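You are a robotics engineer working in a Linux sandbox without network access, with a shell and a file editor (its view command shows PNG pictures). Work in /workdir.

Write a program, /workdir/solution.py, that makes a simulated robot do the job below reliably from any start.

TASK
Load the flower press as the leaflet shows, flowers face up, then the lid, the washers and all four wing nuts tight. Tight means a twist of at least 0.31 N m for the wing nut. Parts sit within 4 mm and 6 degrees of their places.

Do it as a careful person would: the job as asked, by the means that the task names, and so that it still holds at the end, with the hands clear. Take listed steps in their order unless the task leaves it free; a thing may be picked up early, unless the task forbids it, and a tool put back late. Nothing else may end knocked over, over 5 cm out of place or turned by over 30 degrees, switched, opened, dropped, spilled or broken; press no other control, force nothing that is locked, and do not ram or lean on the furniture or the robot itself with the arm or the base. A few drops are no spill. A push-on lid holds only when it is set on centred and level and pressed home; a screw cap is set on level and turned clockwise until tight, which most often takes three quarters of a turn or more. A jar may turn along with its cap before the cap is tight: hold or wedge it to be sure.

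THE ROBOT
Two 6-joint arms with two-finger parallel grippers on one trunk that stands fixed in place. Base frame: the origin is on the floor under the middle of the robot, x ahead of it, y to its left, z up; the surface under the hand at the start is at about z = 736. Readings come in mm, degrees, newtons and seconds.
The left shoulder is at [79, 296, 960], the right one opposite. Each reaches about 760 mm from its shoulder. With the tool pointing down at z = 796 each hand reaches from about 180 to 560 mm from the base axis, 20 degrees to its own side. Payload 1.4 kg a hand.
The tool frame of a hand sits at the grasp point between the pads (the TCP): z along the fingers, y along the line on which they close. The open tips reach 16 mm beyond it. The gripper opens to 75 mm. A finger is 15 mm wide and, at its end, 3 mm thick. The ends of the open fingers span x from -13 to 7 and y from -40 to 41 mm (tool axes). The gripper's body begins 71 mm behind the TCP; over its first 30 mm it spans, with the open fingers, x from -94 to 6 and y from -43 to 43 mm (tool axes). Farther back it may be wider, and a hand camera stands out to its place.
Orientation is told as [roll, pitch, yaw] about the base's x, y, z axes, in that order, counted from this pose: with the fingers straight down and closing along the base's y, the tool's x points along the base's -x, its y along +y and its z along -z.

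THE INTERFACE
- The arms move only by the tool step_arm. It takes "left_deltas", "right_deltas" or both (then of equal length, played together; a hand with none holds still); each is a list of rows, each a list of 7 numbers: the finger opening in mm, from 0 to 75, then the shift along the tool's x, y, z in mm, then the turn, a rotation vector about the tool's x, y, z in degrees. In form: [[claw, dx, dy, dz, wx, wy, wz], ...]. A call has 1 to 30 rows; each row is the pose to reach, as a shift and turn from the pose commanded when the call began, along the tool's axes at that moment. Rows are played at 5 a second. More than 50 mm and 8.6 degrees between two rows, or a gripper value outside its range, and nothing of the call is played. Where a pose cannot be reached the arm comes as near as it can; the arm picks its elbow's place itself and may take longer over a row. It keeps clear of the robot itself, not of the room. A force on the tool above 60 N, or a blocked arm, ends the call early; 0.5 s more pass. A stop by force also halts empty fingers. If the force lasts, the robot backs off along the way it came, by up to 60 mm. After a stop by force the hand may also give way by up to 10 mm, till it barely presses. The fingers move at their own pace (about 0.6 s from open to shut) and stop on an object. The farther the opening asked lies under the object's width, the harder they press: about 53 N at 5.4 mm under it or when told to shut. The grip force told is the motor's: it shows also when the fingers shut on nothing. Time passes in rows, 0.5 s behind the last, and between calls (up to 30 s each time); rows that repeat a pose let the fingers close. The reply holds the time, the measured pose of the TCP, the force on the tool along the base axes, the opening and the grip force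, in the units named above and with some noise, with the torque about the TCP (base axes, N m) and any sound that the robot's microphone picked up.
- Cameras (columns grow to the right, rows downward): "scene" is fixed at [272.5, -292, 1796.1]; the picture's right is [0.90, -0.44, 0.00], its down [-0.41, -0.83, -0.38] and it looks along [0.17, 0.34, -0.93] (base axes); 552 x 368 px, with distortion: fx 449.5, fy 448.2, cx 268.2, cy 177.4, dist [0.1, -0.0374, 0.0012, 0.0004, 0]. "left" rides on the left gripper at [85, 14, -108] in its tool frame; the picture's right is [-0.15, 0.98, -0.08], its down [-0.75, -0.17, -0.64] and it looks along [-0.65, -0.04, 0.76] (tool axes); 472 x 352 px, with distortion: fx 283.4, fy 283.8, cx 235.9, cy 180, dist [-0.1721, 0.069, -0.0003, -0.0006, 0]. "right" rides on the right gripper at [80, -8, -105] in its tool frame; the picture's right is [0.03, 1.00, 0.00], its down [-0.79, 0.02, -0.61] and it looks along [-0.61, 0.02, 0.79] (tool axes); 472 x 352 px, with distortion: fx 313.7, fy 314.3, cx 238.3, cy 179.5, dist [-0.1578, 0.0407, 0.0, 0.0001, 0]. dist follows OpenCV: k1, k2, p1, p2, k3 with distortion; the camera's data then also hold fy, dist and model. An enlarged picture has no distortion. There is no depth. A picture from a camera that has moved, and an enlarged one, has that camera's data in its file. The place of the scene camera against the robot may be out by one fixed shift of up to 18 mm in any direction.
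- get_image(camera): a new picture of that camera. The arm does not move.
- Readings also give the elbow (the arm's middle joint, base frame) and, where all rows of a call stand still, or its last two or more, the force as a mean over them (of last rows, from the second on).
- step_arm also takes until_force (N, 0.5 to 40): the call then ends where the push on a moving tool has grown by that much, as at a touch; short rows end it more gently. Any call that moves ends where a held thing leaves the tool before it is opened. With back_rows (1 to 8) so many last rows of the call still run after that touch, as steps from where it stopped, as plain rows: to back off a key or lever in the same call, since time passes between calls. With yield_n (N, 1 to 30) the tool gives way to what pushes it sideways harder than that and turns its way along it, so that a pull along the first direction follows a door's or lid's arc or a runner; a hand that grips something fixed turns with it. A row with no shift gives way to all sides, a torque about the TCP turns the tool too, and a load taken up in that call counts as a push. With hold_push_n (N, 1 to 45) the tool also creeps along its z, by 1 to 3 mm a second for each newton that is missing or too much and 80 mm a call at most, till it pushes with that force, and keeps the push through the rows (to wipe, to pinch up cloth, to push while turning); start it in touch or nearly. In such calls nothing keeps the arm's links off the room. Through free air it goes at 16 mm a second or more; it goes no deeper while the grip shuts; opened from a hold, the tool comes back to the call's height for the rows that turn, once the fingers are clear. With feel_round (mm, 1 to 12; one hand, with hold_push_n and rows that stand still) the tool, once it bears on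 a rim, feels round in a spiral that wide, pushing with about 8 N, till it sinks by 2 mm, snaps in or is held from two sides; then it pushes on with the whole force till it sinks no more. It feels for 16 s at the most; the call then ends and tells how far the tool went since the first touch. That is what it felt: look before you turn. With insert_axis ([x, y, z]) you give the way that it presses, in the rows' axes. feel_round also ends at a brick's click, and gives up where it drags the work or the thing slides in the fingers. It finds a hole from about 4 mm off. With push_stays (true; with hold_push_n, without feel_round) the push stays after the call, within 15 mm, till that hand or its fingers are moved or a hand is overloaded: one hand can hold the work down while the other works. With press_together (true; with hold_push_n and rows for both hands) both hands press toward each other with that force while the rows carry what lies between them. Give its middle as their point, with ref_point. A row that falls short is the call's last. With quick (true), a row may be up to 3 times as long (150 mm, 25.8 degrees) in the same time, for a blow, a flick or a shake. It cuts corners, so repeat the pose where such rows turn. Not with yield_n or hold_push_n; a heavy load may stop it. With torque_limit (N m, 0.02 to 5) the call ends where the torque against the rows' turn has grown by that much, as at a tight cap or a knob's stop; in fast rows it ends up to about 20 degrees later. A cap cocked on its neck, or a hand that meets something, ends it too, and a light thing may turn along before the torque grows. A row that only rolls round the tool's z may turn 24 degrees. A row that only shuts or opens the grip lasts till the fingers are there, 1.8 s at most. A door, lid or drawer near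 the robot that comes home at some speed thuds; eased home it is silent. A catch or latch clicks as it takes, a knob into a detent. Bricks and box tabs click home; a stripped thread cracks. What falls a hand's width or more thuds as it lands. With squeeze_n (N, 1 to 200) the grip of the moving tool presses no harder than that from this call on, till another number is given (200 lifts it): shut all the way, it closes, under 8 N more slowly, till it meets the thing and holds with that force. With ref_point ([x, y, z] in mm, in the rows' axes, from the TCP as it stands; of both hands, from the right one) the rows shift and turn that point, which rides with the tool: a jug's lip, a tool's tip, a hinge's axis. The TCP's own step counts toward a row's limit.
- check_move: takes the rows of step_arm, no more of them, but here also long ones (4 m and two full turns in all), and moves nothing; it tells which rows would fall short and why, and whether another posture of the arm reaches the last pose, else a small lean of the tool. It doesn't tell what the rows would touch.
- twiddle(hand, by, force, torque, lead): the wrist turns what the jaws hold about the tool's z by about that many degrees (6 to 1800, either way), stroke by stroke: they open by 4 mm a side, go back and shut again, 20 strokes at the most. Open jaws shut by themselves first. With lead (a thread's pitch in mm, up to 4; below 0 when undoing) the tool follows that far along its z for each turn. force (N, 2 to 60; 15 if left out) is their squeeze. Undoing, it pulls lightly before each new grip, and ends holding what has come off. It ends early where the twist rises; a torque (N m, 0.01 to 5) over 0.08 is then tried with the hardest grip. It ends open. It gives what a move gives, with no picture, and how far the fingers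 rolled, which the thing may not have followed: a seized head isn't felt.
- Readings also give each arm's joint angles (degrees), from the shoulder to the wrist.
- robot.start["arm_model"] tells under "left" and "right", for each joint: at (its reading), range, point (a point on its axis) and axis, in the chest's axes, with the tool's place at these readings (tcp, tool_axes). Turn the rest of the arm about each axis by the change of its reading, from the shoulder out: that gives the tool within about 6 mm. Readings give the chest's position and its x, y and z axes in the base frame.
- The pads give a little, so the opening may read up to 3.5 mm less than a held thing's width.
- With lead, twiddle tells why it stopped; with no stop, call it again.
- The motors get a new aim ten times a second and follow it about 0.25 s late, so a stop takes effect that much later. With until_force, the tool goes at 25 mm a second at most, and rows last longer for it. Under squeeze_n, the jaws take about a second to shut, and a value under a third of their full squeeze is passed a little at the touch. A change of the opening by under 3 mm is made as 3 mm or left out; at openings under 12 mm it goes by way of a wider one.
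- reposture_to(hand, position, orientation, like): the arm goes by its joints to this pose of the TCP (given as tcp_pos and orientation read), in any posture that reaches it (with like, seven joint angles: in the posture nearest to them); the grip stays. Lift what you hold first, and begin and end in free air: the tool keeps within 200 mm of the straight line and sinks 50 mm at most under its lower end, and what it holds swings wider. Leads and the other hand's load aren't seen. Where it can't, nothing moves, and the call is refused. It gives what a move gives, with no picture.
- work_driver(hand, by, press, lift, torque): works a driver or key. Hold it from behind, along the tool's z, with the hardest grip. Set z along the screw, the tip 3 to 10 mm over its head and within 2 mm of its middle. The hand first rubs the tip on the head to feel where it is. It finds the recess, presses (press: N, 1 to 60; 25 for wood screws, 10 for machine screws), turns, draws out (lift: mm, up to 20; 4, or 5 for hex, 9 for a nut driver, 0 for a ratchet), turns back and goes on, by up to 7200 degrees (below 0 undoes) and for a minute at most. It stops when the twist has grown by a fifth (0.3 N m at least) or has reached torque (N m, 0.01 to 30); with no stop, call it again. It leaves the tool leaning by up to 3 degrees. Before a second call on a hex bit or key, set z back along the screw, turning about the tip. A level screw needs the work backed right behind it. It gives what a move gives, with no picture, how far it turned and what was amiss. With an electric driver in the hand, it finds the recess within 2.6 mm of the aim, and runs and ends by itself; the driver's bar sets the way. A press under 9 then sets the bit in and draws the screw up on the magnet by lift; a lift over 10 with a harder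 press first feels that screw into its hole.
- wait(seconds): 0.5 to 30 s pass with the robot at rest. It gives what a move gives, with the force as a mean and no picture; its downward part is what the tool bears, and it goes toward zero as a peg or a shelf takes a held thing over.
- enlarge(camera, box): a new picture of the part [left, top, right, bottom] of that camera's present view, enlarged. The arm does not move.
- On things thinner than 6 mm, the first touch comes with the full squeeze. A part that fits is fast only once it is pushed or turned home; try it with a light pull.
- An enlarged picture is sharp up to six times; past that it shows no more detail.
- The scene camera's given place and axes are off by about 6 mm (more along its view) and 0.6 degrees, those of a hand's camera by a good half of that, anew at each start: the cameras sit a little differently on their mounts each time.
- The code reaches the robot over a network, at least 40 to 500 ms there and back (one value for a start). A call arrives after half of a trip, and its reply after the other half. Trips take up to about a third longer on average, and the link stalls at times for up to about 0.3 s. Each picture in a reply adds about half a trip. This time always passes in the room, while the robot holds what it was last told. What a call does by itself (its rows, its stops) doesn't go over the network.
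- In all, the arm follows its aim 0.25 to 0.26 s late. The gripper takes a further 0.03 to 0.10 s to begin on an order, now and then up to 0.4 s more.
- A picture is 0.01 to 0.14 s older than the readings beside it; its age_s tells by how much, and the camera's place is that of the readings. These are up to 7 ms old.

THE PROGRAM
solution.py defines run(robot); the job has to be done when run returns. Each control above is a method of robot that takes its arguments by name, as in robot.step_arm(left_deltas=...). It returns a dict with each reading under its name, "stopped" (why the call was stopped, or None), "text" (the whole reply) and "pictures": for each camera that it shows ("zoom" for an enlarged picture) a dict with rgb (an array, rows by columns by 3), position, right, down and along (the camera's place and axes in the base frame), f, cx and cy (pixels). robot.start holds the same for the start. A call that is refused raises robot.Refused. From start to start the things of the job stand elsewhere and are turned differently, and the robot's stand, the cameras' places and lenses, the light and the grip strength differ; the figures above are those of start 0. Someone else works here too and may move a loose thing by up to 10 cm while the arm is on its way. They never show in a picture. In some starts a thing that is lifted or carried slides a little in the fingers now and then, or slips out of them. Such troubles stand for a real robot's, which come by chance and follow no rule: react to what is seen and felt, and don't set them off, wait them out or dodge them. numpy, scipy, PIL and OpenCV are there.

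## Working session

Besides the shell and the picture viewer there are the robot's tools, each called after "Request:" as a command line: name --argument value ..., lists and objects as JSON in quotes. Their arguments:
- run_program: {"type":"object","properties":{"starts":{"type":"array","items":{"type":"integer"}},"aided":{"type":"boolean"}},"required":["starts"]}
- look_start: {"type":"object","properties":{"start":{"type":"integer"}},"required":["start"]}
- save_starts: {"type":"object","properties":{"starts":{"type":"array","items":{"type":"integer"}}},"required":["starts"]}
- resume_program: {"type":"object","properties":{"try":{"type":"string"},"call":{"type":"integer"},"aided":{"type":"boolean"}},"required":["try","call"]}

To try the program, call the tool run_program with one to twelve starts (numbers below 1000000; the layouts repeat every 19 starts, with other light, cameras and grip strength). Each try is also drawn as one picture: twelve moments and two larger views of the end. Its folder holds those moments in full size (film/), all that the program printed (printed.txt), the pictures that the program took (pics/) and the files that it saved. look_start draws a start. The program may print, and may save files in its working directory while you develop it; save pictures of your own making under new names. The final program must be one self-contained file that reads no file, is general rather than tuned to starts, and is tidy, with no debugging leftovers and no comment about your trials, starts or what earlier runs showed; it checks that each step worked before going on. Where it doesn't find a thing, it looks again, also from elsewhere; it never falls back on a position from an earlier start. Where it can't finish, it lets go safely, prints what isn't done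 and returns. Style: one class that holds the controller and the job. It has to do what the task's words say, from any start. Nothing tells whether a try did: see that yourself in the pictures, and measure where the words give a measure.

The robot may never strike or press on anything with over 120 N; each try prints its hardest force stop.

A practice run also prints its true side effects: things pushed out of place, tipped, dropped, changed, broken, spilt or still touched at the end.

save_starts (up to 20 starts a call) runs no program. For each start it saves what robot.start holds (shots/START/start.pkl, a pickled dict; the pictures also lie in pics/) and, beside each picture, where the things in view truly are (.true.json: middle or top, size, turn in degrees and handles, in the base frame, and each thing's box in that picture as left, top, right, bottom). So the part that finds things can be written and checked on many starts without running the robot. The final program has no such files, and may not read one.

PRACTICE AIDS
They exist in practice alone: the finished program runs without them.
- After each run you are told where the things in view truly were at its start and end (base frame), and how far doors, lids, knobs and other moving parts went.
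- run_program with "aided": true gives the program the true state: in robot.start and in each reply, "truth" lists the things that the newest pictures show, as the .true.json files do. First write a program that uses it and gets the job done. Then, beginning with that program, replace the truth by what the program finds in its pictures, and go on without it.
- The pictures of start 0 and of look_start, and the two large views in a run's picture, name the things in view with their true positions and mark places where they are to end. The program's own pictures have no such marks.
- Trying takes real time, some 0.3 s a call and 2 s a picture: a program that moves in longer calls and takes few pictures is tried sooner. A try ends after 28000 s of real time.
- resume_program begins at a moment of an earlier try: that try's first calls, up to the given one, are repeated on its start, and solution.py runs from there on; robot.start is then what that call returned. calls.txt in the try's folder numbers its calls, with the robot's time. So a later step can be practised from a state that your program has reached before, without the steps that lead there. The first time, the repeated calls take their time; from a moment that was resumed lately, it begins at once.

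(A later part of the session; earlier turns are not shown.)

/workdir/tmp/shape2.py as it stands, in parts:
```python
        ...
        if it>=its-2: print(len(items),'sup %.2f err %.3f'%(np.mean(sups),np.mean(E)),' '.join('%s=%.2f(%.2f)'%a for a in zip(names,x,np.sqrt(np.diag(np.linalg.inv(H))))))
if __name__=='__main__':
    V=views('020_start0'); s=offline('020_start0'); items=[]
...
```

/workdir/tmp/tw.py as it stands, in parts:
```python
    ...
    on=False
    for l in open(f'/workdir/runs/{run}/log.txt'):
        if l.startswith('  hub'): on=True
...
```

View /workdir/tmp/s.png

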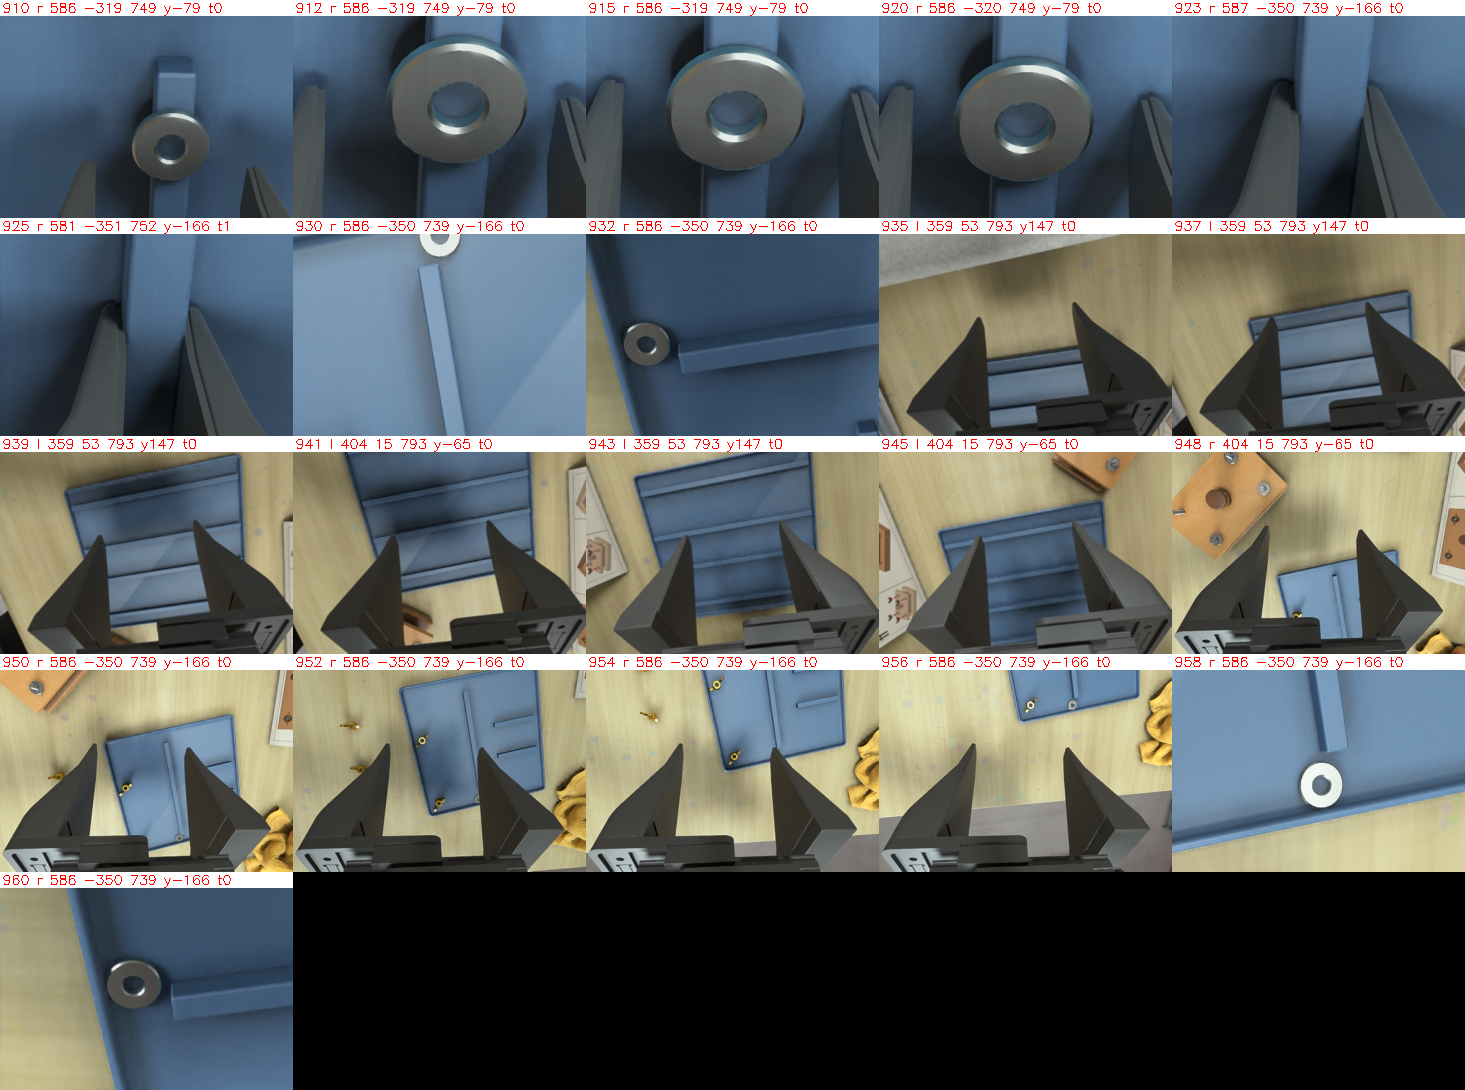

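```bash
cd /workdir && cat > tmp/ev.py <<'EOF'
"""ev.py RUN from_regex to_regex : compact events"""
import sys,re
def ev(run,a,b,maxl=14):
    on=False; out=[]; line=''
    for l in open(f'/workdir/runs/{run}/log.txt'):
        if not on: on=re.search(a,l); continue
        B=[x.split() for x in re.findall(r'\[([-\d. e+]*?)\]',l)]; w=l.split()
        if l.startswith('grasp'):
            out.append(line); m=re.search(r"\('(\w)\w+', \[(.*)\], (.*?), '(.*)'",l)
            line=' %s %s %s'%(w[1][:4],','.join('%.0f'%float(x) for x in B[0]),(m[1]+m[2].replace(' ','')+' c'+m[4]) if m else 'None')
        elif l.startswith('   spot'): line+=' s%s/%s'%(w[2][1:],w[3][1:]) if w[1]!='base' else ' B'+w[3][1:]
        elif l.startswith('   settled'): line+='.' if max(abs(float(x)) for x in B[0][:3])<2.5 else '!'
        elif l.startswith('  seized'): line+=' GRIP'+w[1]
        elif l.startswith('   held'): line+=' h'+w[1][1:] if float(w[1])<0.7 or w[2]!='1' else ''
        elif l.startswith('  gate'): line+=' g'+w[1]
        elif l.startswith('   support'): line+=' sup'+w[1]
        elif l.startswith('  sits'): line+=' SITS'+w[1][0]
        elif l.startswith('  berth'): line+=' berth'+w[1]
        elif l.startswith('   stirred'): line+=' stir'
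        elif l.startswith('draw'): line+=' DRAW'+w[1]
        elif l.startswith('   no '): line+=' '+l.strip()
        elif l.startswith('   nut'): line+=' nut'+B[0][2]
        elif l.startswith('  ['): line+=' '+l.strip()[:90]
        elif l.startswith('CK'): line+=' CK '+' '.join(w[1:3])
        if re.search(b,l): break
    out.append(line); out=[o for o in out if o]
    print('==',run,len(out)); print('\n'.join(o[:230] for o in out[:maxl]))
if __name__=='__main__':
    for r in sys.argv[4:]: ev(r,sys.argv[1],sys.argv[2],int(sys.argv[3]))
EOF
python3 tmp/ev.py "CK lid" "CK STEP close" 12 029_start{9,10,11,12,13,14,16,18}
```

```text
== 029_start9 5
 s.70/.57 s.68/.52 s.15/.33 s.13/.53 s.13/.23 s.57/.53 s.47/.45 s.13/.24 s.12/.29 s.12/.23 s.67/.60 s.68/.78 s.73/.79 s.39/.39 s.15/.32 s.15/.34 s.14/.33 s.14/.30 s.13/.30 s.30/.48 s.18/.35 s.13/.28 s.40/.50 s.16/.33 s.14/.35 s.31
 wash 519,-130,760 r(0,0,-4.5),120,0,0,0 c1.3 s.53/.86.. GRIP15.4 g-10.5 sup0.87 SITST CK washer 872
 wash 530,-181,759 r(0,0,-4.5),105,0,0,0 c1.2 s.51/.88.. GRIP16.2 g-8.4 sup0.87 SITST CK washer 906
 wash 550,-282,759 r(0,0,-4.5),105,0,0,0 c1.3 s.52/.88.. GRIP15.4 g-9.4 sup0.88 SITST CK washer 946 s.71/.59
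 wash 539,-234,759 r(0,0,-4.5),105,0,0,0 c1.1 s.53/.86.. GRIP16.1 g-10.9 sup0.88 SITST CK washer 1009 CK STEP close_press
== 029_start10 8
 s.68/.55 s.62/.55 s.15/.21 s.15/.29 s.14/.31 s.48/.54 s.46/.43 s.18/.55 s.18/.56 s.14/.31 s.13/.28 s.69/.58 s.68/.79 s.70/.59 s.26/.34 s.18/.47 s.17/.42 s.25/.33 s.15/.48 s.30/.28 s.13/.17 s.32/.28 s.27/.30 s.13/.18 s.24/.38 s.21
 wash 349,-20,801 l(0,0,-0.4),285,0,0,0 c7.7 s.20/.82 s.17/.00 s.17/.82
 wash 344,-10,801 l(0,0,-0.4),255,0,0,0 c7.0 s.21/.60 s.20/.76 s.20/.93
 wash 536,-145,759 r(0,0,-4.5),285,0,0,0 c1.3 s.52/.91.. GRIP16.4 g-8.5 sup0.86 SITST CK washer 907
 wash 545,-197,760 r(0,0,-4.5),105,0,0,0 c1.2 s.51/.88.. GRIP16.8 g-9.5 sup0.89 SITST CK washer 943
 wash 555,-254,760 r(0,0,-4.5),105,0,0,0 c1.3 s.52/.89.. GRIP16.8 g-8.9 sup0.92 SITST CK washer 979
 wash 344,-10,801 l(0,0,-0.4),15,0,0,0 c7.0 s.20/.80 s.23/.00 s.22/.61 s.17/.53 s.16/.66 s.23/.59 s.23/.61 s.22/.59 s.19/.00 s.18/.23 s.18/.13 s.71/.59
 wash 565,-316,759 r(0,0,-4.5),90,0,0,0 c1.4 s.54/.86.. GRIP16.4 g-9.6 sup0.90 SITST CK washer 1051 CK STEP close_press
== 029_start11 9
 s.74/.55 s.70/.55 s.13/.56 s.55/.56 s.49/.43 s.16/.32 s.15/.31 s.14/.23 s.13/.27 s.76/.79 s.70/.56 s.70/.73 s.74/.77 s.28/.35 s.18/.29 s.17/.30 s.12/.32 s.18/.21 s.16/.23 s.13/.34 s.29/.37 s.16/.24 s.13/.33 s.12/.18 s.26/.38 s.13
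 wash 318,-2,800 l(0,0,-0.4),45,0,0,0 c6.8 s.20/.65 s.18/.70 s.17/.00 s.16/.72 s.15/.00 s.14/.69 s.23/.62 s.20/.00 s.19/.40 s.19/.39 s.18/.00 s.18/.38 s.17/.19 s.16/.22 s.15/.66 s.15/.20 s.14/.17 s.12/.52
 wash 518,-167,762 r(0,0,-4.5),105,0,0,0 c1.1 s.53/.89. s.76/.78
 wash 523,-56,762 r(0,0,-4.5),285,0,0,0 c2.1 s.49/.86. s.71/.70
 wash 528,-3,762 l(0,0,-4.5),75,0,0,-7 c5.3 s.55/.85.!. GRIP16.0 g-10.1 sup0.87 SITST CK washer 1004
 wash 518,-167,762 r(0,0,-4.5),90,0,0,0 c1.2 s.49/.87.. GRIP15.6 g-7.8 sup0.86 SITST CK washer 1042
 wash 522,-56,762 r(0,0,-4.5),270,0,0,0 c3.6 s.47/.88.. GRIP15.6 g-8.6 sup0.88 SITST CK washer 1095 s.74/.55 s.73/.55 s.14/.34 s.13/.56 s.13/.28 s.13/.24 s.56/.56 s.49/.44 s.16/.30 s.15/.31 s.15/.32 s.14/.32 s.26/.33 s.18/.33 s.16
 wash 319,-3,800 l(0,0,-0.4),30,0,0,0 c6.8 s.20/.00 s.19/.73 s.18/.00 s.17/.76 s.17/.76 s.17/.00 s.24/.49 s.19/.16 s.19/.40 s.19/.00 s.18/.49 s.16/.72 s.16/.21 s.16/.00 s.16/.27 s.15/.16 s.15/.21 s.13/.48 s.73/.73
 wash 523,-117,762 r(0,0,-4.5),270,0,0,0 c1.8 s.47/.88.. GRIP15.2 g-8.0 sup0.85 SITST CK washer 1314 CK STEP close_press
== 029_start12 5
 s.72/.63 s.71/.73 s.70/.77 s.68/.60
 wash 522,-60,754 r(0,0,-4.5),285,0,0,0 c1.9 s.53/.93.. GRIP17.1 g-8.3 sup0.89 SITST CK washer 838
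 wash 527,-5,754 l(0,0,-4.5),75,0,0,-7 c6.3 s.51/.89.. GRIP17.1 g-10.1 sup0.89 SITST CK washer 876
 wash 528,-121,754 r(0,0,-4.5),105,0,0,0 c1.5 s.56/.90.. GRIP16.8 g-9.8 sup0.88 SITST CK washer 913
 wash 529,-186,754 r(0,0,-4.5),285,0,0,0 c2.1 s.54/.90.. GRIP17.1 g-9.2 sup0.85 SITST CK washer 960 CK STEP close_press
== 029_start13 8
 s.70/.68 s.71/.73 s.72/.70 s.70/.77
 wash 486,-252,754 r(0,0,-4.5),285,0,0,0 c1.4 s.51/.89.. GRIP15.0 g-9.2 sup0.84 SITST CK washer 945
 wash 489,-190,754 r(0,0,-4.5),75,0,0,0 c1.1 s.56/.86.. GRIP14.7 g-7.1 sup0.86 SITST CK washer 987
 wash 492,-132,754 r(0,0,-4.5),90,0,0,0 c1.4 s.55/.85.. GRIP15.6 g0.6 g-7.5 sup0.89 SITST CK washer 1044
 wash 495,-76,754 r(0,0,-4.5),105,0,0,0 c1.3 s.54/.84.. GRIP15.4 g-5.4 sup0.42 SITSF sup0.40 SITSF sup0.60 SITST s.33/.45 s.28/.44 s.21/.70 s.18/.66 s.15/.32 s.12/.29 s.30/.39 s.16/.43 s.14/.38 s.14/.58 s.13/.36 s.13/.28 s.36/.43 
 wash 321,35,795 l(0,0,-0.4),255,0,0,0 c6.7 s.25/.65 s.22/.65 s.19/.78 s.20/.75 s.19/.00 s.19/.00 s.19/.75 s.18/.00 s.17/.77 s.20/.76
 wash 324,30,795 l(0,0,-0.4),270,0,0,0 c6.7 s.21/.65 s.18/.84.. GRIP0.0 s.20/.81
 wash 322,34,795 r(0,0,-0.4),90,0,0,0 c6.8 s.16/.72 s.16/.00 s.15/.74 s.15/.00 s.14/.67 s.22/.57 s.21/.00 s.18/.71 s.18/.00 s.19/.00 s.19/.55 s.18/.42 s.17/.34 s.17/.30 s.16/.15 s.31/.38 s.19/.24 s.17/.34 s.16/.33 s.19/.36 s.12/.3
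== 029_start14 9
 s.68/.59 s.72/.82 s.70/.59 s.32/.40 s.29/.40 s.26/.41 s.45/.56 s.42/.58 s.39/.58 s.15/.40 s.15/.39 s.13/.40 s.12/.41 s.13/.41 s.12/.41 s.13/.41 s.12/.41 s.12/.41 s.13/.41 s.12/.41 s.29/.39 s.18/.40 s.16/.33 s.16/.41 s.16/.44 s.13
 wash 350,-33,797 r(0,0,-0.4),255,0,0,0 c7.0 s.15/.00 s.15/.00 s.15/.65 s.14/.00 s.14/.70 s.13/.67 s.18/.77 s.18/.57 s.17/.00 s.16/.83
 wash 356,-27,797 r(0,0,-0.4),225,0,0,0 c7.0 s.17/.74 s.16/.66 s.16/.67 s.15/.00 s.15/.00 s.14/.75 s.19/.69 s.19/.70 s.16/.52 s.16/.67 s.14/.74 s.14/.25 s.17/.33 s.16/.31 s.15/.32 s.14/.73 s.14/.68 s.13/.74
 wash 578,-221,756 r(0,0,-4.5),105,0,0,0 c3.1 s.57/.85.. GRIP16.6 g-0.3 g-9.4 sup0.83 SITST CK washer 1708
 wash 596,-330,756 r(0,0,-4.5),105,0,0,-7 c4.6 s.58/.85!!. GRIP11.2 s.65/.51 s.45/.40 s.18/.32 s.12/.24 s.48/.45 s.39/.45 s.20/.25 s.16/.24 s.15/.29 s.15/.25
 wash 604,-382,756 r(0,0,-4.5),90,0,0,-7 c5.1 s.56/.85.. GRIP16.6 h.86 g-9.1 sup0.86 SITST CK washer 1803 s.71/.53 s.50/.47 s.21/.36 s.21/.56 s.19/.32 s.13/.22 s.54/.55 s.51/.48 s.25/.29 s.24/.31 s.63/.51 s.46/.44 s.20/.32 s.46/.6
 wash 354,-34,798 r(0,0,-0.4),195,0,0,0 c7.0 s.19/.67 s.17/.68 s.15/.74 s.15/.57 s.15/.00 s.12/.00 s.19/.67 s.19/.58 s.18/.42 s.18/.75 s.16/.00 s.15/.47 s.18/.30 s.16/.26 s.16/.25 s.16/.24 s.15/.65 s.13/.77
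 wash 616,-328,746 r(0,0,-0.4),15,0,24,0 c12.5 s.38/.68 s.63/.53 s.45/.43 s.18/.49 s.48/.49 s.38/.40 s.21/.25 s.15/.28 s.12/.38 s.71/.53 s.52/.48 s.21/.34 s.21/.56 s.13/.22 s.13/.22 s.56/.56 s.53/.48 s.26/.28 s.26/.32 s.16/.32 s.1
 wash 616,-327,746 r(0,0,-0.4),0,0,24,0 c12.5 s.40/.68!!!! s.62/.53 s.43/.42 s.18/.47 s.13/.27 s.46/.48 s.38/.43 s.22/.24 s.18/.30 s.15/.26 CK fail 2193
== 029_start16 4
 s.71/.78 s.69/.78 s.71/.77 s.73/.77
 wash 524,-8,765 r(0,0,-4.5),285,0,0,7 c4.9 s.49/.90!!. GRIP15.6 g-8.8 sup0.90 SITST CK washer 965
 wash 526,-64,765 r(0,0,-4.5),285,0,0,0 c2.7 s.49/.92.!!! s.71/.74
 wash 529,-120,765 r(0,0,-4.5),285,0,0,0 c1.8 s.48/.90.. GRIP15.6 h.55 h.69 h.69 h.69 h.69 h.69 h.74 h.82 g-4.0 h.83 h.81 [1106 step_arm] ["right hand out of reach, approached as far as the arm can: row 11 (row 1 [1108 step_arm] [
== 029_start18 5
 s.62/.47 s.59/.74 s.64/.51 s.61/.78 s.54/.44 s.53/.70 s.54/.45 s.53/.72
 wash 510,-136,764 r(0,0,-4.5),285,0,0,0 c2.5 s.47/.92.. GRIP16.3 g-6.9 sup0.83 SITST CK washer 861
 wash 510,-18,764 r(0,0,-4.5),285,0,0,0 c4.1 s.44/.92.!. GRIP15.3 g-7.8 sup0.90 SITST CK washer 903
 wash 513,-75,764 r(0,0,-4.5),90,0,0,-7 c4.4 s.45/.87.. GRIP16.2 g-5.4 sup0.85 SITST CK washer 944
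 wash 513,-190,764 r(0,0,-4.5),105,0,0,0 c1.1 s.48/.90.. GRIP16.2 g-8.7 sup0.87 SITST CK washer 980 CK STEP close_press
```

```bash
cd /workdir && wc -l src/*.py && cat src/00_head.py src/10_arm.py src/20_motion.py
```

```text
   128 src/00_head.py
   129 src/10_arm.py
   177 src/20_motion.py
    82 src/30_camera.py
   121 src/35_shapes.py
   210 src/40_calibrate.py
   156 src/50_fit.py
    46 src/52_leaflet.py
   211 src/55_find.py
   256 src/60_hands.py
   122 src/70_arrange.py
   183 src/80_load.py
   153 src/85_screw.py
    92 src/90_job.py
  2066 total
"""Loads a flower press as its leaflet shows and tightens the four wing nuts.

Lengths are in mm and angles in degrees. A pose is a 4 x 4 matrix.
"""
from contextlib import suppress
from functools import cache
from itertools import permutations, product
from types import SimpleNamespace as Record

import cv2
import numpy as np
from scipy import ndimage, sparse
from scipy.spatial import ConvexHull
from scipy.spatial.transform import Rotation

UP = np.array([0.0, 0.0, 1.0])
DOWN = np.diag([-1.0, 1.0, -1.0])
JOINTS = [0, 1, 3, 4, 5, 6]


def rot(vector):
    """Rotation matrix of a rotation vector."""
    return cv2.Rodrigues(np.radians(np.asarray(vector, float)))[0]


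def rotvec(matrix):
    """Rotation vector of a rotation matrix."""
    return np.degrees(Rotation.from_matrix(matrix[:3, :3]).as_rotvec())


def spin(angle):
    """Rotation about the vertical."""
    return rot([0, 0, angle])


def pose(rotation=None, place=(0, 0, 0)):
    result = np.eye(4)
    if rotation is not None:
        result[:3, :3] = rotation[:3, :3]
    result[:3, 3] = place
    return result


def inverse(frame):
    return pose(frame[:3, :3].T, -frame[:3, :3].T @ frame[:3, 3])


def apply(frame, points):
    return np.asarray(points, float) @ frame[:3, :3].T + frame[:3, 3]


def shifted(frame, shift):
    return pose(frame, frame[:3, 3] + shift)


def nudged(frame, change):
    """The pose after a shift and a turn about its own origin, both in the outer axes."""
    return pose(rot(change[3:6]) @ frame[:3, :3], frame[:3, 3] + change[:3])


def gap(goal, frame):
    """The change that nudges a pose to the goal."""
    return np.r_[goal[:3, 3] - frame[:3, 3], rotvec(goal[:3, :3] @ frame[:3, :3].T)]


def bearing(vector):
    return float(np.degrees(np.arctan2(vector[1], vector[0])))


def lean(frame):
    """Angle between a pose's z and the vertical."""
    return float(np.degrees(np.arccos(np.clip(frame[2, 2], -1, 1))))


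def wrap(angle, period=360):
    return (angle + period / 2) % period - period / 2


def norm(vectors):
    return np.linalg.norm(vectors, axis=-1)


def unit(vectors):
    return vectors / (norm(vectors)[..., None] + 1e-12)


def blur(image, sigma):
    return cv2.GaussianBlur(image, (0, 0), sigma)


def disc(radius):
    return cv2.getStructuringElement(cv2.MORPH_ELLIPSE, (2 * int(radius) + 1,) * 2)


def solid(points):
    """A convex part: its corners and the planes that bound it."""
    points = np.array(list(points), float)
    return Record(points=points, planes=np.unique(ConvexHull(points).equations.round(5), axis=0))


def block(length, width, low, high, x=0.0, y=0.0):
    return solid(product((x - length / 2, x + length / 2), (y - width / 2, y + width / 2), (low, high)))


def post(x, y, *profile):
    """An upright round part from pairs of radius and height."""
    angles = np.radians(np.arange(0, 360, 15))
    return solid((x + r * np.cos(a), y + r * np.sin(a), z) for r, z in profile for a in angles)


class FlowerPress:
    """The controller and the job."""

    def __init__(self, robot):
        self.robot = robot
        self.now = robot.start
        self.lenses = robot.start["pictures"]
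        self.left = self.make_arm("left", 1)
        self.right = self.make_arm("right", -1)
        self.arms = (self.left, self.right)
        self.table = 742.0
        self.table_tone = {}
        self.scale = 0.975
        self.things = []
        self.fitted = []
        self.faces = []
        self.press = self.card_tray = self.tray_home = None
        self.scene_pose = self.camera_pose(self.lenses["scene"])
    # ------------------------------------------------------------------ arm model

    PLAY = np.array([0.17, 0.06, 0.02, 0.04, 0.07, 0.06])
    STIFFNESS = np.array([1.4, 1.4, 1.4, 0.17, 0.17, 0.15])
    BULGES = [(-44, 0, -250), (7, 64, -66), (7, -64, -66), (-94, 55, -80), (-94, -55, -80), (0, 0, 0)]
    TRUNK_FRONT, FOLDED = 167.0, 157.0

    def make_arm(self, name, side):
        """Closed-form geometry from the arm's model, and the state that is kept of it."""
        model = self.now["arm_model"][name]
        chest = np.array(self.now["chest position"]).round()
        points = np.array(model["point"])[JOINTS] + chest
        axes = np.array(model["axis"])[JOINTS]
        tool = pose(rot(rotvec(np.array(model["tool_axes"]).T)), model["tcp"] + chest)
        wrist = points[5] + axes[5] * ((points[4] - points[5]) @ axes[5])
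        shoulder = np.r_[points[0, :2], points[1, 2]]
        arm = Record(
            name=name, side=side, shoulder=shoulder, range=np.array(model["range"])[JOINTS],
            links=norm(np.diff([shoulder, *points[1:4], wrist], axis=0)),
            crank=tool[:3, :3].T @ (tool[:3, 3] - wrist), zero=np.zeros(6),
            sign=np.sign([axes[0, 2], 1, 1, 1, axes[4] @ np.cross(tool[:3, 2], axes[3]),
                          -axes[5] @ tool[:3, 2]]),
            offset=np.zeros(6), foot=np.eye(4), play=np.zeros(6), kick=np.full((6, 2), 2.0),
            claw=float(self.now[name + "_opening"]), load=np.zeros(6), held=None, parked=False)
        arm.zero = np.array(model["at"])[JOINTS] - self.joints_for(arm, tool)[0]
        arm.q = self.read_joints(arm)
        arm.aim = self.chain(arm, arm.q)[0]
        arm.told_mount = inverse(arm.aim) @ self.camera_pose(self.lenses[name])
        arm.mount = arm.told_mount
        return arm

    @staticmethod
    def chain(arm, q):
        """Tool pose, joint axes and a point on each axis."""
        angle = (q - arm.zero) * arm.sign
        facing = spin(angle[0])
        points = [arm.shoulder, arm.shoulder + facing[:, 0] * arm.links[0]]
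        for k in (1, 2, 3):
            link = facing @ rot([0, angle[1:k + 1].sum() - 180, 0])
            points.append(points[-1] - link[:, 2] * arm.links[k])
        hand = link @ rot([angle[4], 0, 0]) @ spin(angle[5]) @ DOWN
        axes = np.array([UP, facing[:, 1], facing[:, 1], facing[:, 1], link[:, 0], -hand[:, 2]])
        return (pose(hand, points[-1] + hand @ arm.crank), axes * arm.sign[:, None],
                np.array(points + points[-1:]))

    @staticmethod
    def joints_for(arm, tool):
        """Joint angles for a tool pose, and how far they are from the arm's limits."""
        wrist = tool[:3, 3] - tool[:3, :3] @ arm.crank - arm.shoulder
        hand = spin(-bearing(wrist)) @ tool[:3, :3] @ DOWN
        pitch = np.arctan2(hand[0, 2], hand[2, 2])
        stub, upper, fore, last = arm.links
        out = norm(wrist[:2]) - stub + last * np.sin(pitch)
        high = wrist[2] + last * np.cos(pitch)
        stretch = (out ** 2 + high ** 2 - upper ** 2 - fore ** 2) / (2 * upper * fore)
        elbow = np.arccos(np.clip(stretch, -1, 1))
        lean = np.arctan2(out, high) - np.arctan2(fore * np.sin(elbow), upper + fore * np.cos(elbow))
        angles = np.degrees([lean, elbow, pitch + np.pi - lean - elbow,
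                             -np.arcsin(np.clip(hand[1, 2], -1, 1)), np.arctan2(hand[1, 0], hand[1, 1])])
        q = np.r_[bearing(wrist), angles] * arm.sign + arm.zero
        return q, min(*(q - arm.range[:, 0]), *(arm.range[:, 1] - q), (1 - stretch) * 100)

    @staticmethod
    def jacobian(axes, points, place):
        """Shift of a place and turn, per degree about each axis."""
        return np.vstack([np.radians(np.cross(axes, place - points)).T, axes.T])

    def joint_loads(self, arm, q):
        """Torque of the arm's own weight about each joint, in N m."""
        tool, axes, points = self.chain(arm, q)
        places = np.vstack([(points[:4] + points[1:5]) / 2, points[5], apply(tool, [-35, 0, -95])])
        weights = np.array([0, 1.4, 1.0, 0.45, 0.4, 0.6])[:, None] * 9.81e-3
        beyond = np.triu(np.ones((6, 6)))
        lever = beyond @ (weights * places) - (beyond @ weights) * points
        return lever[:, 0] * axes[:, 1] - lever[:, 1] * axes[:, 0]

    def sag(self, arm, q):
        """How far each link hangs beyond its motor."""
        load = self.joint_loads(arm, q)
        return load * [0, 0.012, 0, 0.5, 0.4, 0] + np.tanh(20 * load) * [0, 0, 0, 0.11, 0.08, 0]

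    def friction(self, arm, q):
        """Half-width and middle of the band of aims within which each joint stays put."""
        load = self.joint_loads(arm, q)
        width = [0.4, 0.5, 0.65, 0.6, 0.6, 0.63] + np.abs(load) * [0, 0.085, 0, 0.3, 0.8, 0]
        middle = -load * [0, 0.012, 0.05, 0, 0, 0] + self.effort(arm, q, arm.load)
        return width, middle

    def effort(self, arm, q, load):
        """The lead of the joints' aims with which the tool exerts a force and a torque."""
        tool, axes, points = self.chain(arm, q)
        return (np.cross(axes, tool[:3, 3] - points) @ load[:3] / 1000 + axes @ load[3:]) / self.STIFFNESS

    def read_pose(self, arm):
        turn = Rotation.from_euler("xyz", self.now[arm.name + "_orientation"], degrees=True)
        return pose(turn.as_matrix() @ DOWN, self.now[arm.name + "_tcp_pos"])

    def read_joints(self, arm):
        """Motor angles from the joint readings and the read tool pose together."""
        q = np.array(self.now[arm.name + "_joint angles"])[JOINTS]
        tool, axes, points = self.chain(arm, q)
        trust = np.repeat([10.0, 15.0], 3)
        slope = self.jacobian(axes, points, tool[:3, 3]) * trust[:, None]
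        error = gap(self.read_pose(arm), tool) * trust
        return q + np.linalg.solve(slope.T @ slope + 625 * np.eye(6), slope.T @ error)

    def link_angles(self, arm):
        return arm.q + arm.play + self.sag(arm, arm.q)

    def hand(self, arm):
        """Where the tool truly is, by the calibrated model."""
        return arm.foot @ self.chain(arm, self.link_angles(arm) + arm.offset)[0]

    def solve(self, arm, tool):
        """Motor angles that truly bring the tool to a pose, and their room to the limits."""
        q, room = self.joints_for(arm, inverse(arm.foot) @ tool)
        q = q - arm.offset - self.sag(arm, q)
        bulges = apply(tool, self.BULGES)
        before_trunk = np.where(bulges[:, 2] < 1000, bulges[:, 0] - self.TRUNK_FRONT, np.inf).min() / 3
        return q, min(room + 2, before_trunk, self.FOLDED - q[2], *(q - arm.range[:, 0]), *(arm.range[:, 1] - q))

    def opening(self, arm):
        return self.now[arm.name + "_opening"]

    @staticmethod
    def aimed(place, yaw=0.0, pitch=0.0, roll=0.0, point=(0, 0, 0)):
        """Tool pose with its given point at a place; pitch leans the fingers away from the camera."""
        turn = spin(yaw) @ rot([0, -pitch, 0]) @ rot([roll, 0, 0]) @ DOWN
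        return pose(turn, np.asarray(place, float) - turn @ point)
    # ------------------------------------------------------------------ motion

    def call(self, control, **arguments):
        """Uses one of the robot's controls and takes in its readings."""
        reply = getattr(self.robot, control)(**arguments)
        if "left_tcp_pos" in reply:
            self.now = reply
            for arm in self.arms:
                self.follow(arm, self.read_joints(arm))
        return reply

    def follow(self, arm, q):
        """Tracks on which side of its gear play each link lies."""
        arm.play = np.clip(arm.play - (q - arm.q), -self.PLAY, self.PLAY)
        arm.q = q

    @staticmethod
    def row(arm, claw, tool):
        return [claw, *gap(inverse(arm.aim) @ tool, np.eye(4)).tolist()]

    def send(self, arm, aims, claws=None, **options):
        """Plays joint aims as rows of step_arm; tells whether all were played."""
        claws = np.clip(np.atleast_1d(arm.claw if claws is None else claws), 0, 75)
        rows = [(arm.claw, arm.aim)]
        for claw, q in zip(np.pad(claws, (0, len(aims)), "edge"), aims):
            last = rows[-1][1]
            step = gap(self.chain(arm, np.clip(q, *(arm.range + [0.3, -0.3]).T))[0], last)
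            count = int(max(norm(step[:3]) / 140, norm(step[3:]) / 24)) + 1
            rows += [(float(claw), nudged(last, step * k / count)) for k in range(1, count + 1)]
            if norm(step[:3]) > 49 or norm(step[3:]) > 8.4:
                options["quick"] = True
        for first in range(1, len(rows), 30):
            batch = rows[first:first + 30]
            deltas = [self.row(arm, claw, tool) for claw, tool in batch]
            reply = self.call("step_arm", **{arm.name + "_deltas": deltas}, **options)
            arm.claw, arm.aim = batch[-1]
            if reply["stopped"] or " short" in reply["text"]:
                self.anchor(arm)
                return False
        return True

    def track(self, arm, path, claw=None, dwell=2, **options):
        """Follows a path of motor angles, with each aim leading by that joint's friction."""
        path = np.vstack([arm.q, path])
        pace = np.diff(path, axis=0)
        way = np.clip(pace / 0.08, -1, 1)
        way = np.vstack([way[:1] * 0.9, np.clip(way[:-1] + way[1:], -1, 1), way[-1:]])
        bands = [self.friction(arm, q) for q in path]
        aims = [q + middle + width * sense for q, (width, middle), sense in zip(path, bands, way)]
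        aims += aims[-1:] * dwell + [path[-1] + bands[-1][1]]
        play = arm.play
        if not self.send(arm, aims, claw, **options):
            return False
        gone = np.cumsum(np.abs(pace) + 1e-6, axis=0)
        driven = path[1:] + (arm.q - path[-1]) * gone / gone[-1]
        arm.q, arm.play = path[0], play
        for q in driven:
            self.follow(arm, q)
        return True

    def line(self, arm, start, goal, step):
        """Link angles along a straight move, by at most so many mm a row."""
        change = gap(goal, start)
        count = int(max(norm(change[:3]) / step, norm(change[3:]) / min(step / 2.5, 20)) + 0.999)
        return [self.solve(arm, nudged(start, change * k / count))[0] for k in range(1, count + 1)]

    @staticmethod
    def arc(start, goal, pace=1.0):
        """Motor angles along a move that is straight in the joints and eases in and out."""
        count = int(np.ceil(max(*np.abs(goal - start) / [5, 5, 6, 8, 8, 13] / pace, 1)))
        share = np.arange(1, count + 1) / count
        return list(start + np.outer(share - 0.07 * np.sin(2 * np.pi * share), goal - start))

    def drive(self, arm, path, claw=None, **options):
        """Takes the links along a path, with the motors ahead by their gears' play."""
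        lead, motors = -arm.play, []
        for before, q in zip([arm.q + arm.play] + path, path):
            lead = np.clip(lead + 4 * (q - before), -self.PLAY, self.PLAY)
            motors.append(q + lead)
        return self.track(arm, motors or [arm.q], claw, **options)

    def move(self, arm, *goals, claw=None, step=20.0, **options):
        """Straight moves through the goals."""
        legs = zip([self.hand(arm), *goals], goals)
        return self.drive(arm, [q for leg in legs for q in self.line(arm, *leg, step)], claw, **options)

    def swing(self, arm, goal, claw=None):
        return self.drive(arm, self.arc(arm.q, self.solve(arm, goal)[0]), claw)

    def raised(self, arm, tool):
        """The pose lifted clear of all things and kept within reach; what is held is carried low."""
        points = apply(tool, self.hand_points(self.opening(arm), arm.held))
        floor = np.full(len(points), self.table + (35 if arm.held else 100))
        for other in self.others(arm.held):
            top = apply(other.frame, self.corners(other))[:, 2].max()
            floor = np.maximum(floor, top + 14 - np.maximum(self.outside(other, points) - 40, 0))
        tool = shifted(tool, UP * max(0.0, (floor - points[:, 2]).max()))
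        while self.solve(arm, tool)[0][2] < 12:
            tool = shifted(tool, 5 * unit((arm.shoulder - tool[:3, 3]) * [1, 1, 0]))
        return tool

    def travel(self, arm, goal, claw=None):
        """Brings a hand to a pose once the other has made room."""
        if not self.other(arm).parked:
            self.park(self.other(arm))
        return self.cross(arm, goal, claw)

    def cross(self, arm, goal, claw=None):
        """Goes up, across everything on the table and down to a pose."""
        arm.parked = False
        start, end = self.raised(arm, self.hand(arm)), self.raised(arm, goal)
        path = self.line(arm, self.hand(arm), start, 15)
        claws = None if claw is None else [arm.claw] * len(path) + [claw]
        for q in self.arc(self.solve(arm, start)[0], self.solve(arm, end)[0], 0.6 if arm.held else 1.0):
            tool = arm.foot @ self.chain(arm, q + self.sag(arm, q) + arm.offset)[0]
            path.append(self.solve(arm, self.raised(arm, tool))[0])
        return self.drive(arm, path + self.line(arm, end, goal, 15), claws)

    def park(self, arm):
        place = [230, arm.side * 330, self.table] if arm.held else [250, arm.side * 430, 960]
        goal = self.aimed(place)
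        if arm.held:
            goal = self.raised(arm, pose(spin(-bearing(-self.hand(arm)[:, 0])) @ self.hand(arm)[:3, :3], place))
        arm.parked = self.cross(arm, goal)

    def other(self, arm):
        return self.right if arm is self.left else self.left

    def anchor(self, arm):
        """Commands the pose in which the hand is, so that its aim is known again."""
        arm.aim = self.read_pose(arm)
        with suppress(self.robot.Refused):
            self.call("reposture_to", hand=arm.name, like=self.now[arm.name + "_joint angles"],
                      position=self.now[arm.name + "_tcp_pos"], orientation=self.now[arm.name + "_orientation"])

    def settle(self, arm, goal, point=(0, 0, 0), within=(0.4, 0.4, 0.6), angle=(1.0, 1.0, 0.6), tries=10):
        """Inches a point of the tool to its goal by short kicks that just overcome stiction."""
        offset = pose(None, point)
        scale = np.r_[np.broadcast_to(within, 3), np.broadcast_to(angle, 3)]
        for attempt in range(tries + 1):
            error = gap(goal @ offset, self.hand(arm) @ offset) / scale
            if np.abs(error).max() < 1 or attempt == tries:
                return np.abs(error).max() < 1
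            tool, axes, points = self.chain(arm, arm.q)
            slope = self.jacobian(axes, points, apply(tool, point)) / scale[:, None]
            wanted = self.fewest_joints(slope, error)
            sense = np.sign(wanted)
            wanted = wanted + np.abs(sense) * arm.play + sense * self.PLAY
            if np.abs(wanted).max() > 1.2:
                self.track(arm, [arm.q + wanted])
                continue
            width, middle = self.friction(arm, arm.q)
            which = (np.arange(6), (sense > 0).astype(int))
            before, rest = arm.q, arm.q + middle + wanted / 2
            kick = sense * (width * arm.kick[which] + 1.5 * np.abs(wanted))
            self.send(arm, [before + middle, before + middle + kick, rest])
            went = (arm.q - before) * sense
            short = np.abs(wanted) - went
            change = np.where(went < 0.05, np.maximum(short, 0.15), short) * np.abs(sense)
            arm.kick[which] = np.clip(arm.kick[which] + 0.9 * change / width, 1.0, 3.6)

    @staticmethod
    def fewest_joints(slope, error):
        """A joint step that removes most of an error while it stirs few and light joints."""
        cost = 0.03 + (0.07 * norm(slope.T)) ** 2
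        best = (np.inf, None)
        for used in list(product((0, 1), repeat=6))[1:]:
            part = slope * used
            step = np.linalg.solve(part.T @ part + 0.2 * np.eye(6), part.T @ error)
            best = min(best, (norm(part @ step - error) ** 2 + cost @ used, step), key=lambda pair: pair[0])
        return best[1]

    def grip(self, arm, claw, rows=4, **options):
        """Moves the fingers alone."""
        rest = arm.q + self.friction(arm, arm.q)[1]
        self.send(arm, [rest] * rows, claw, **options)
        return self.opening(arm)
```

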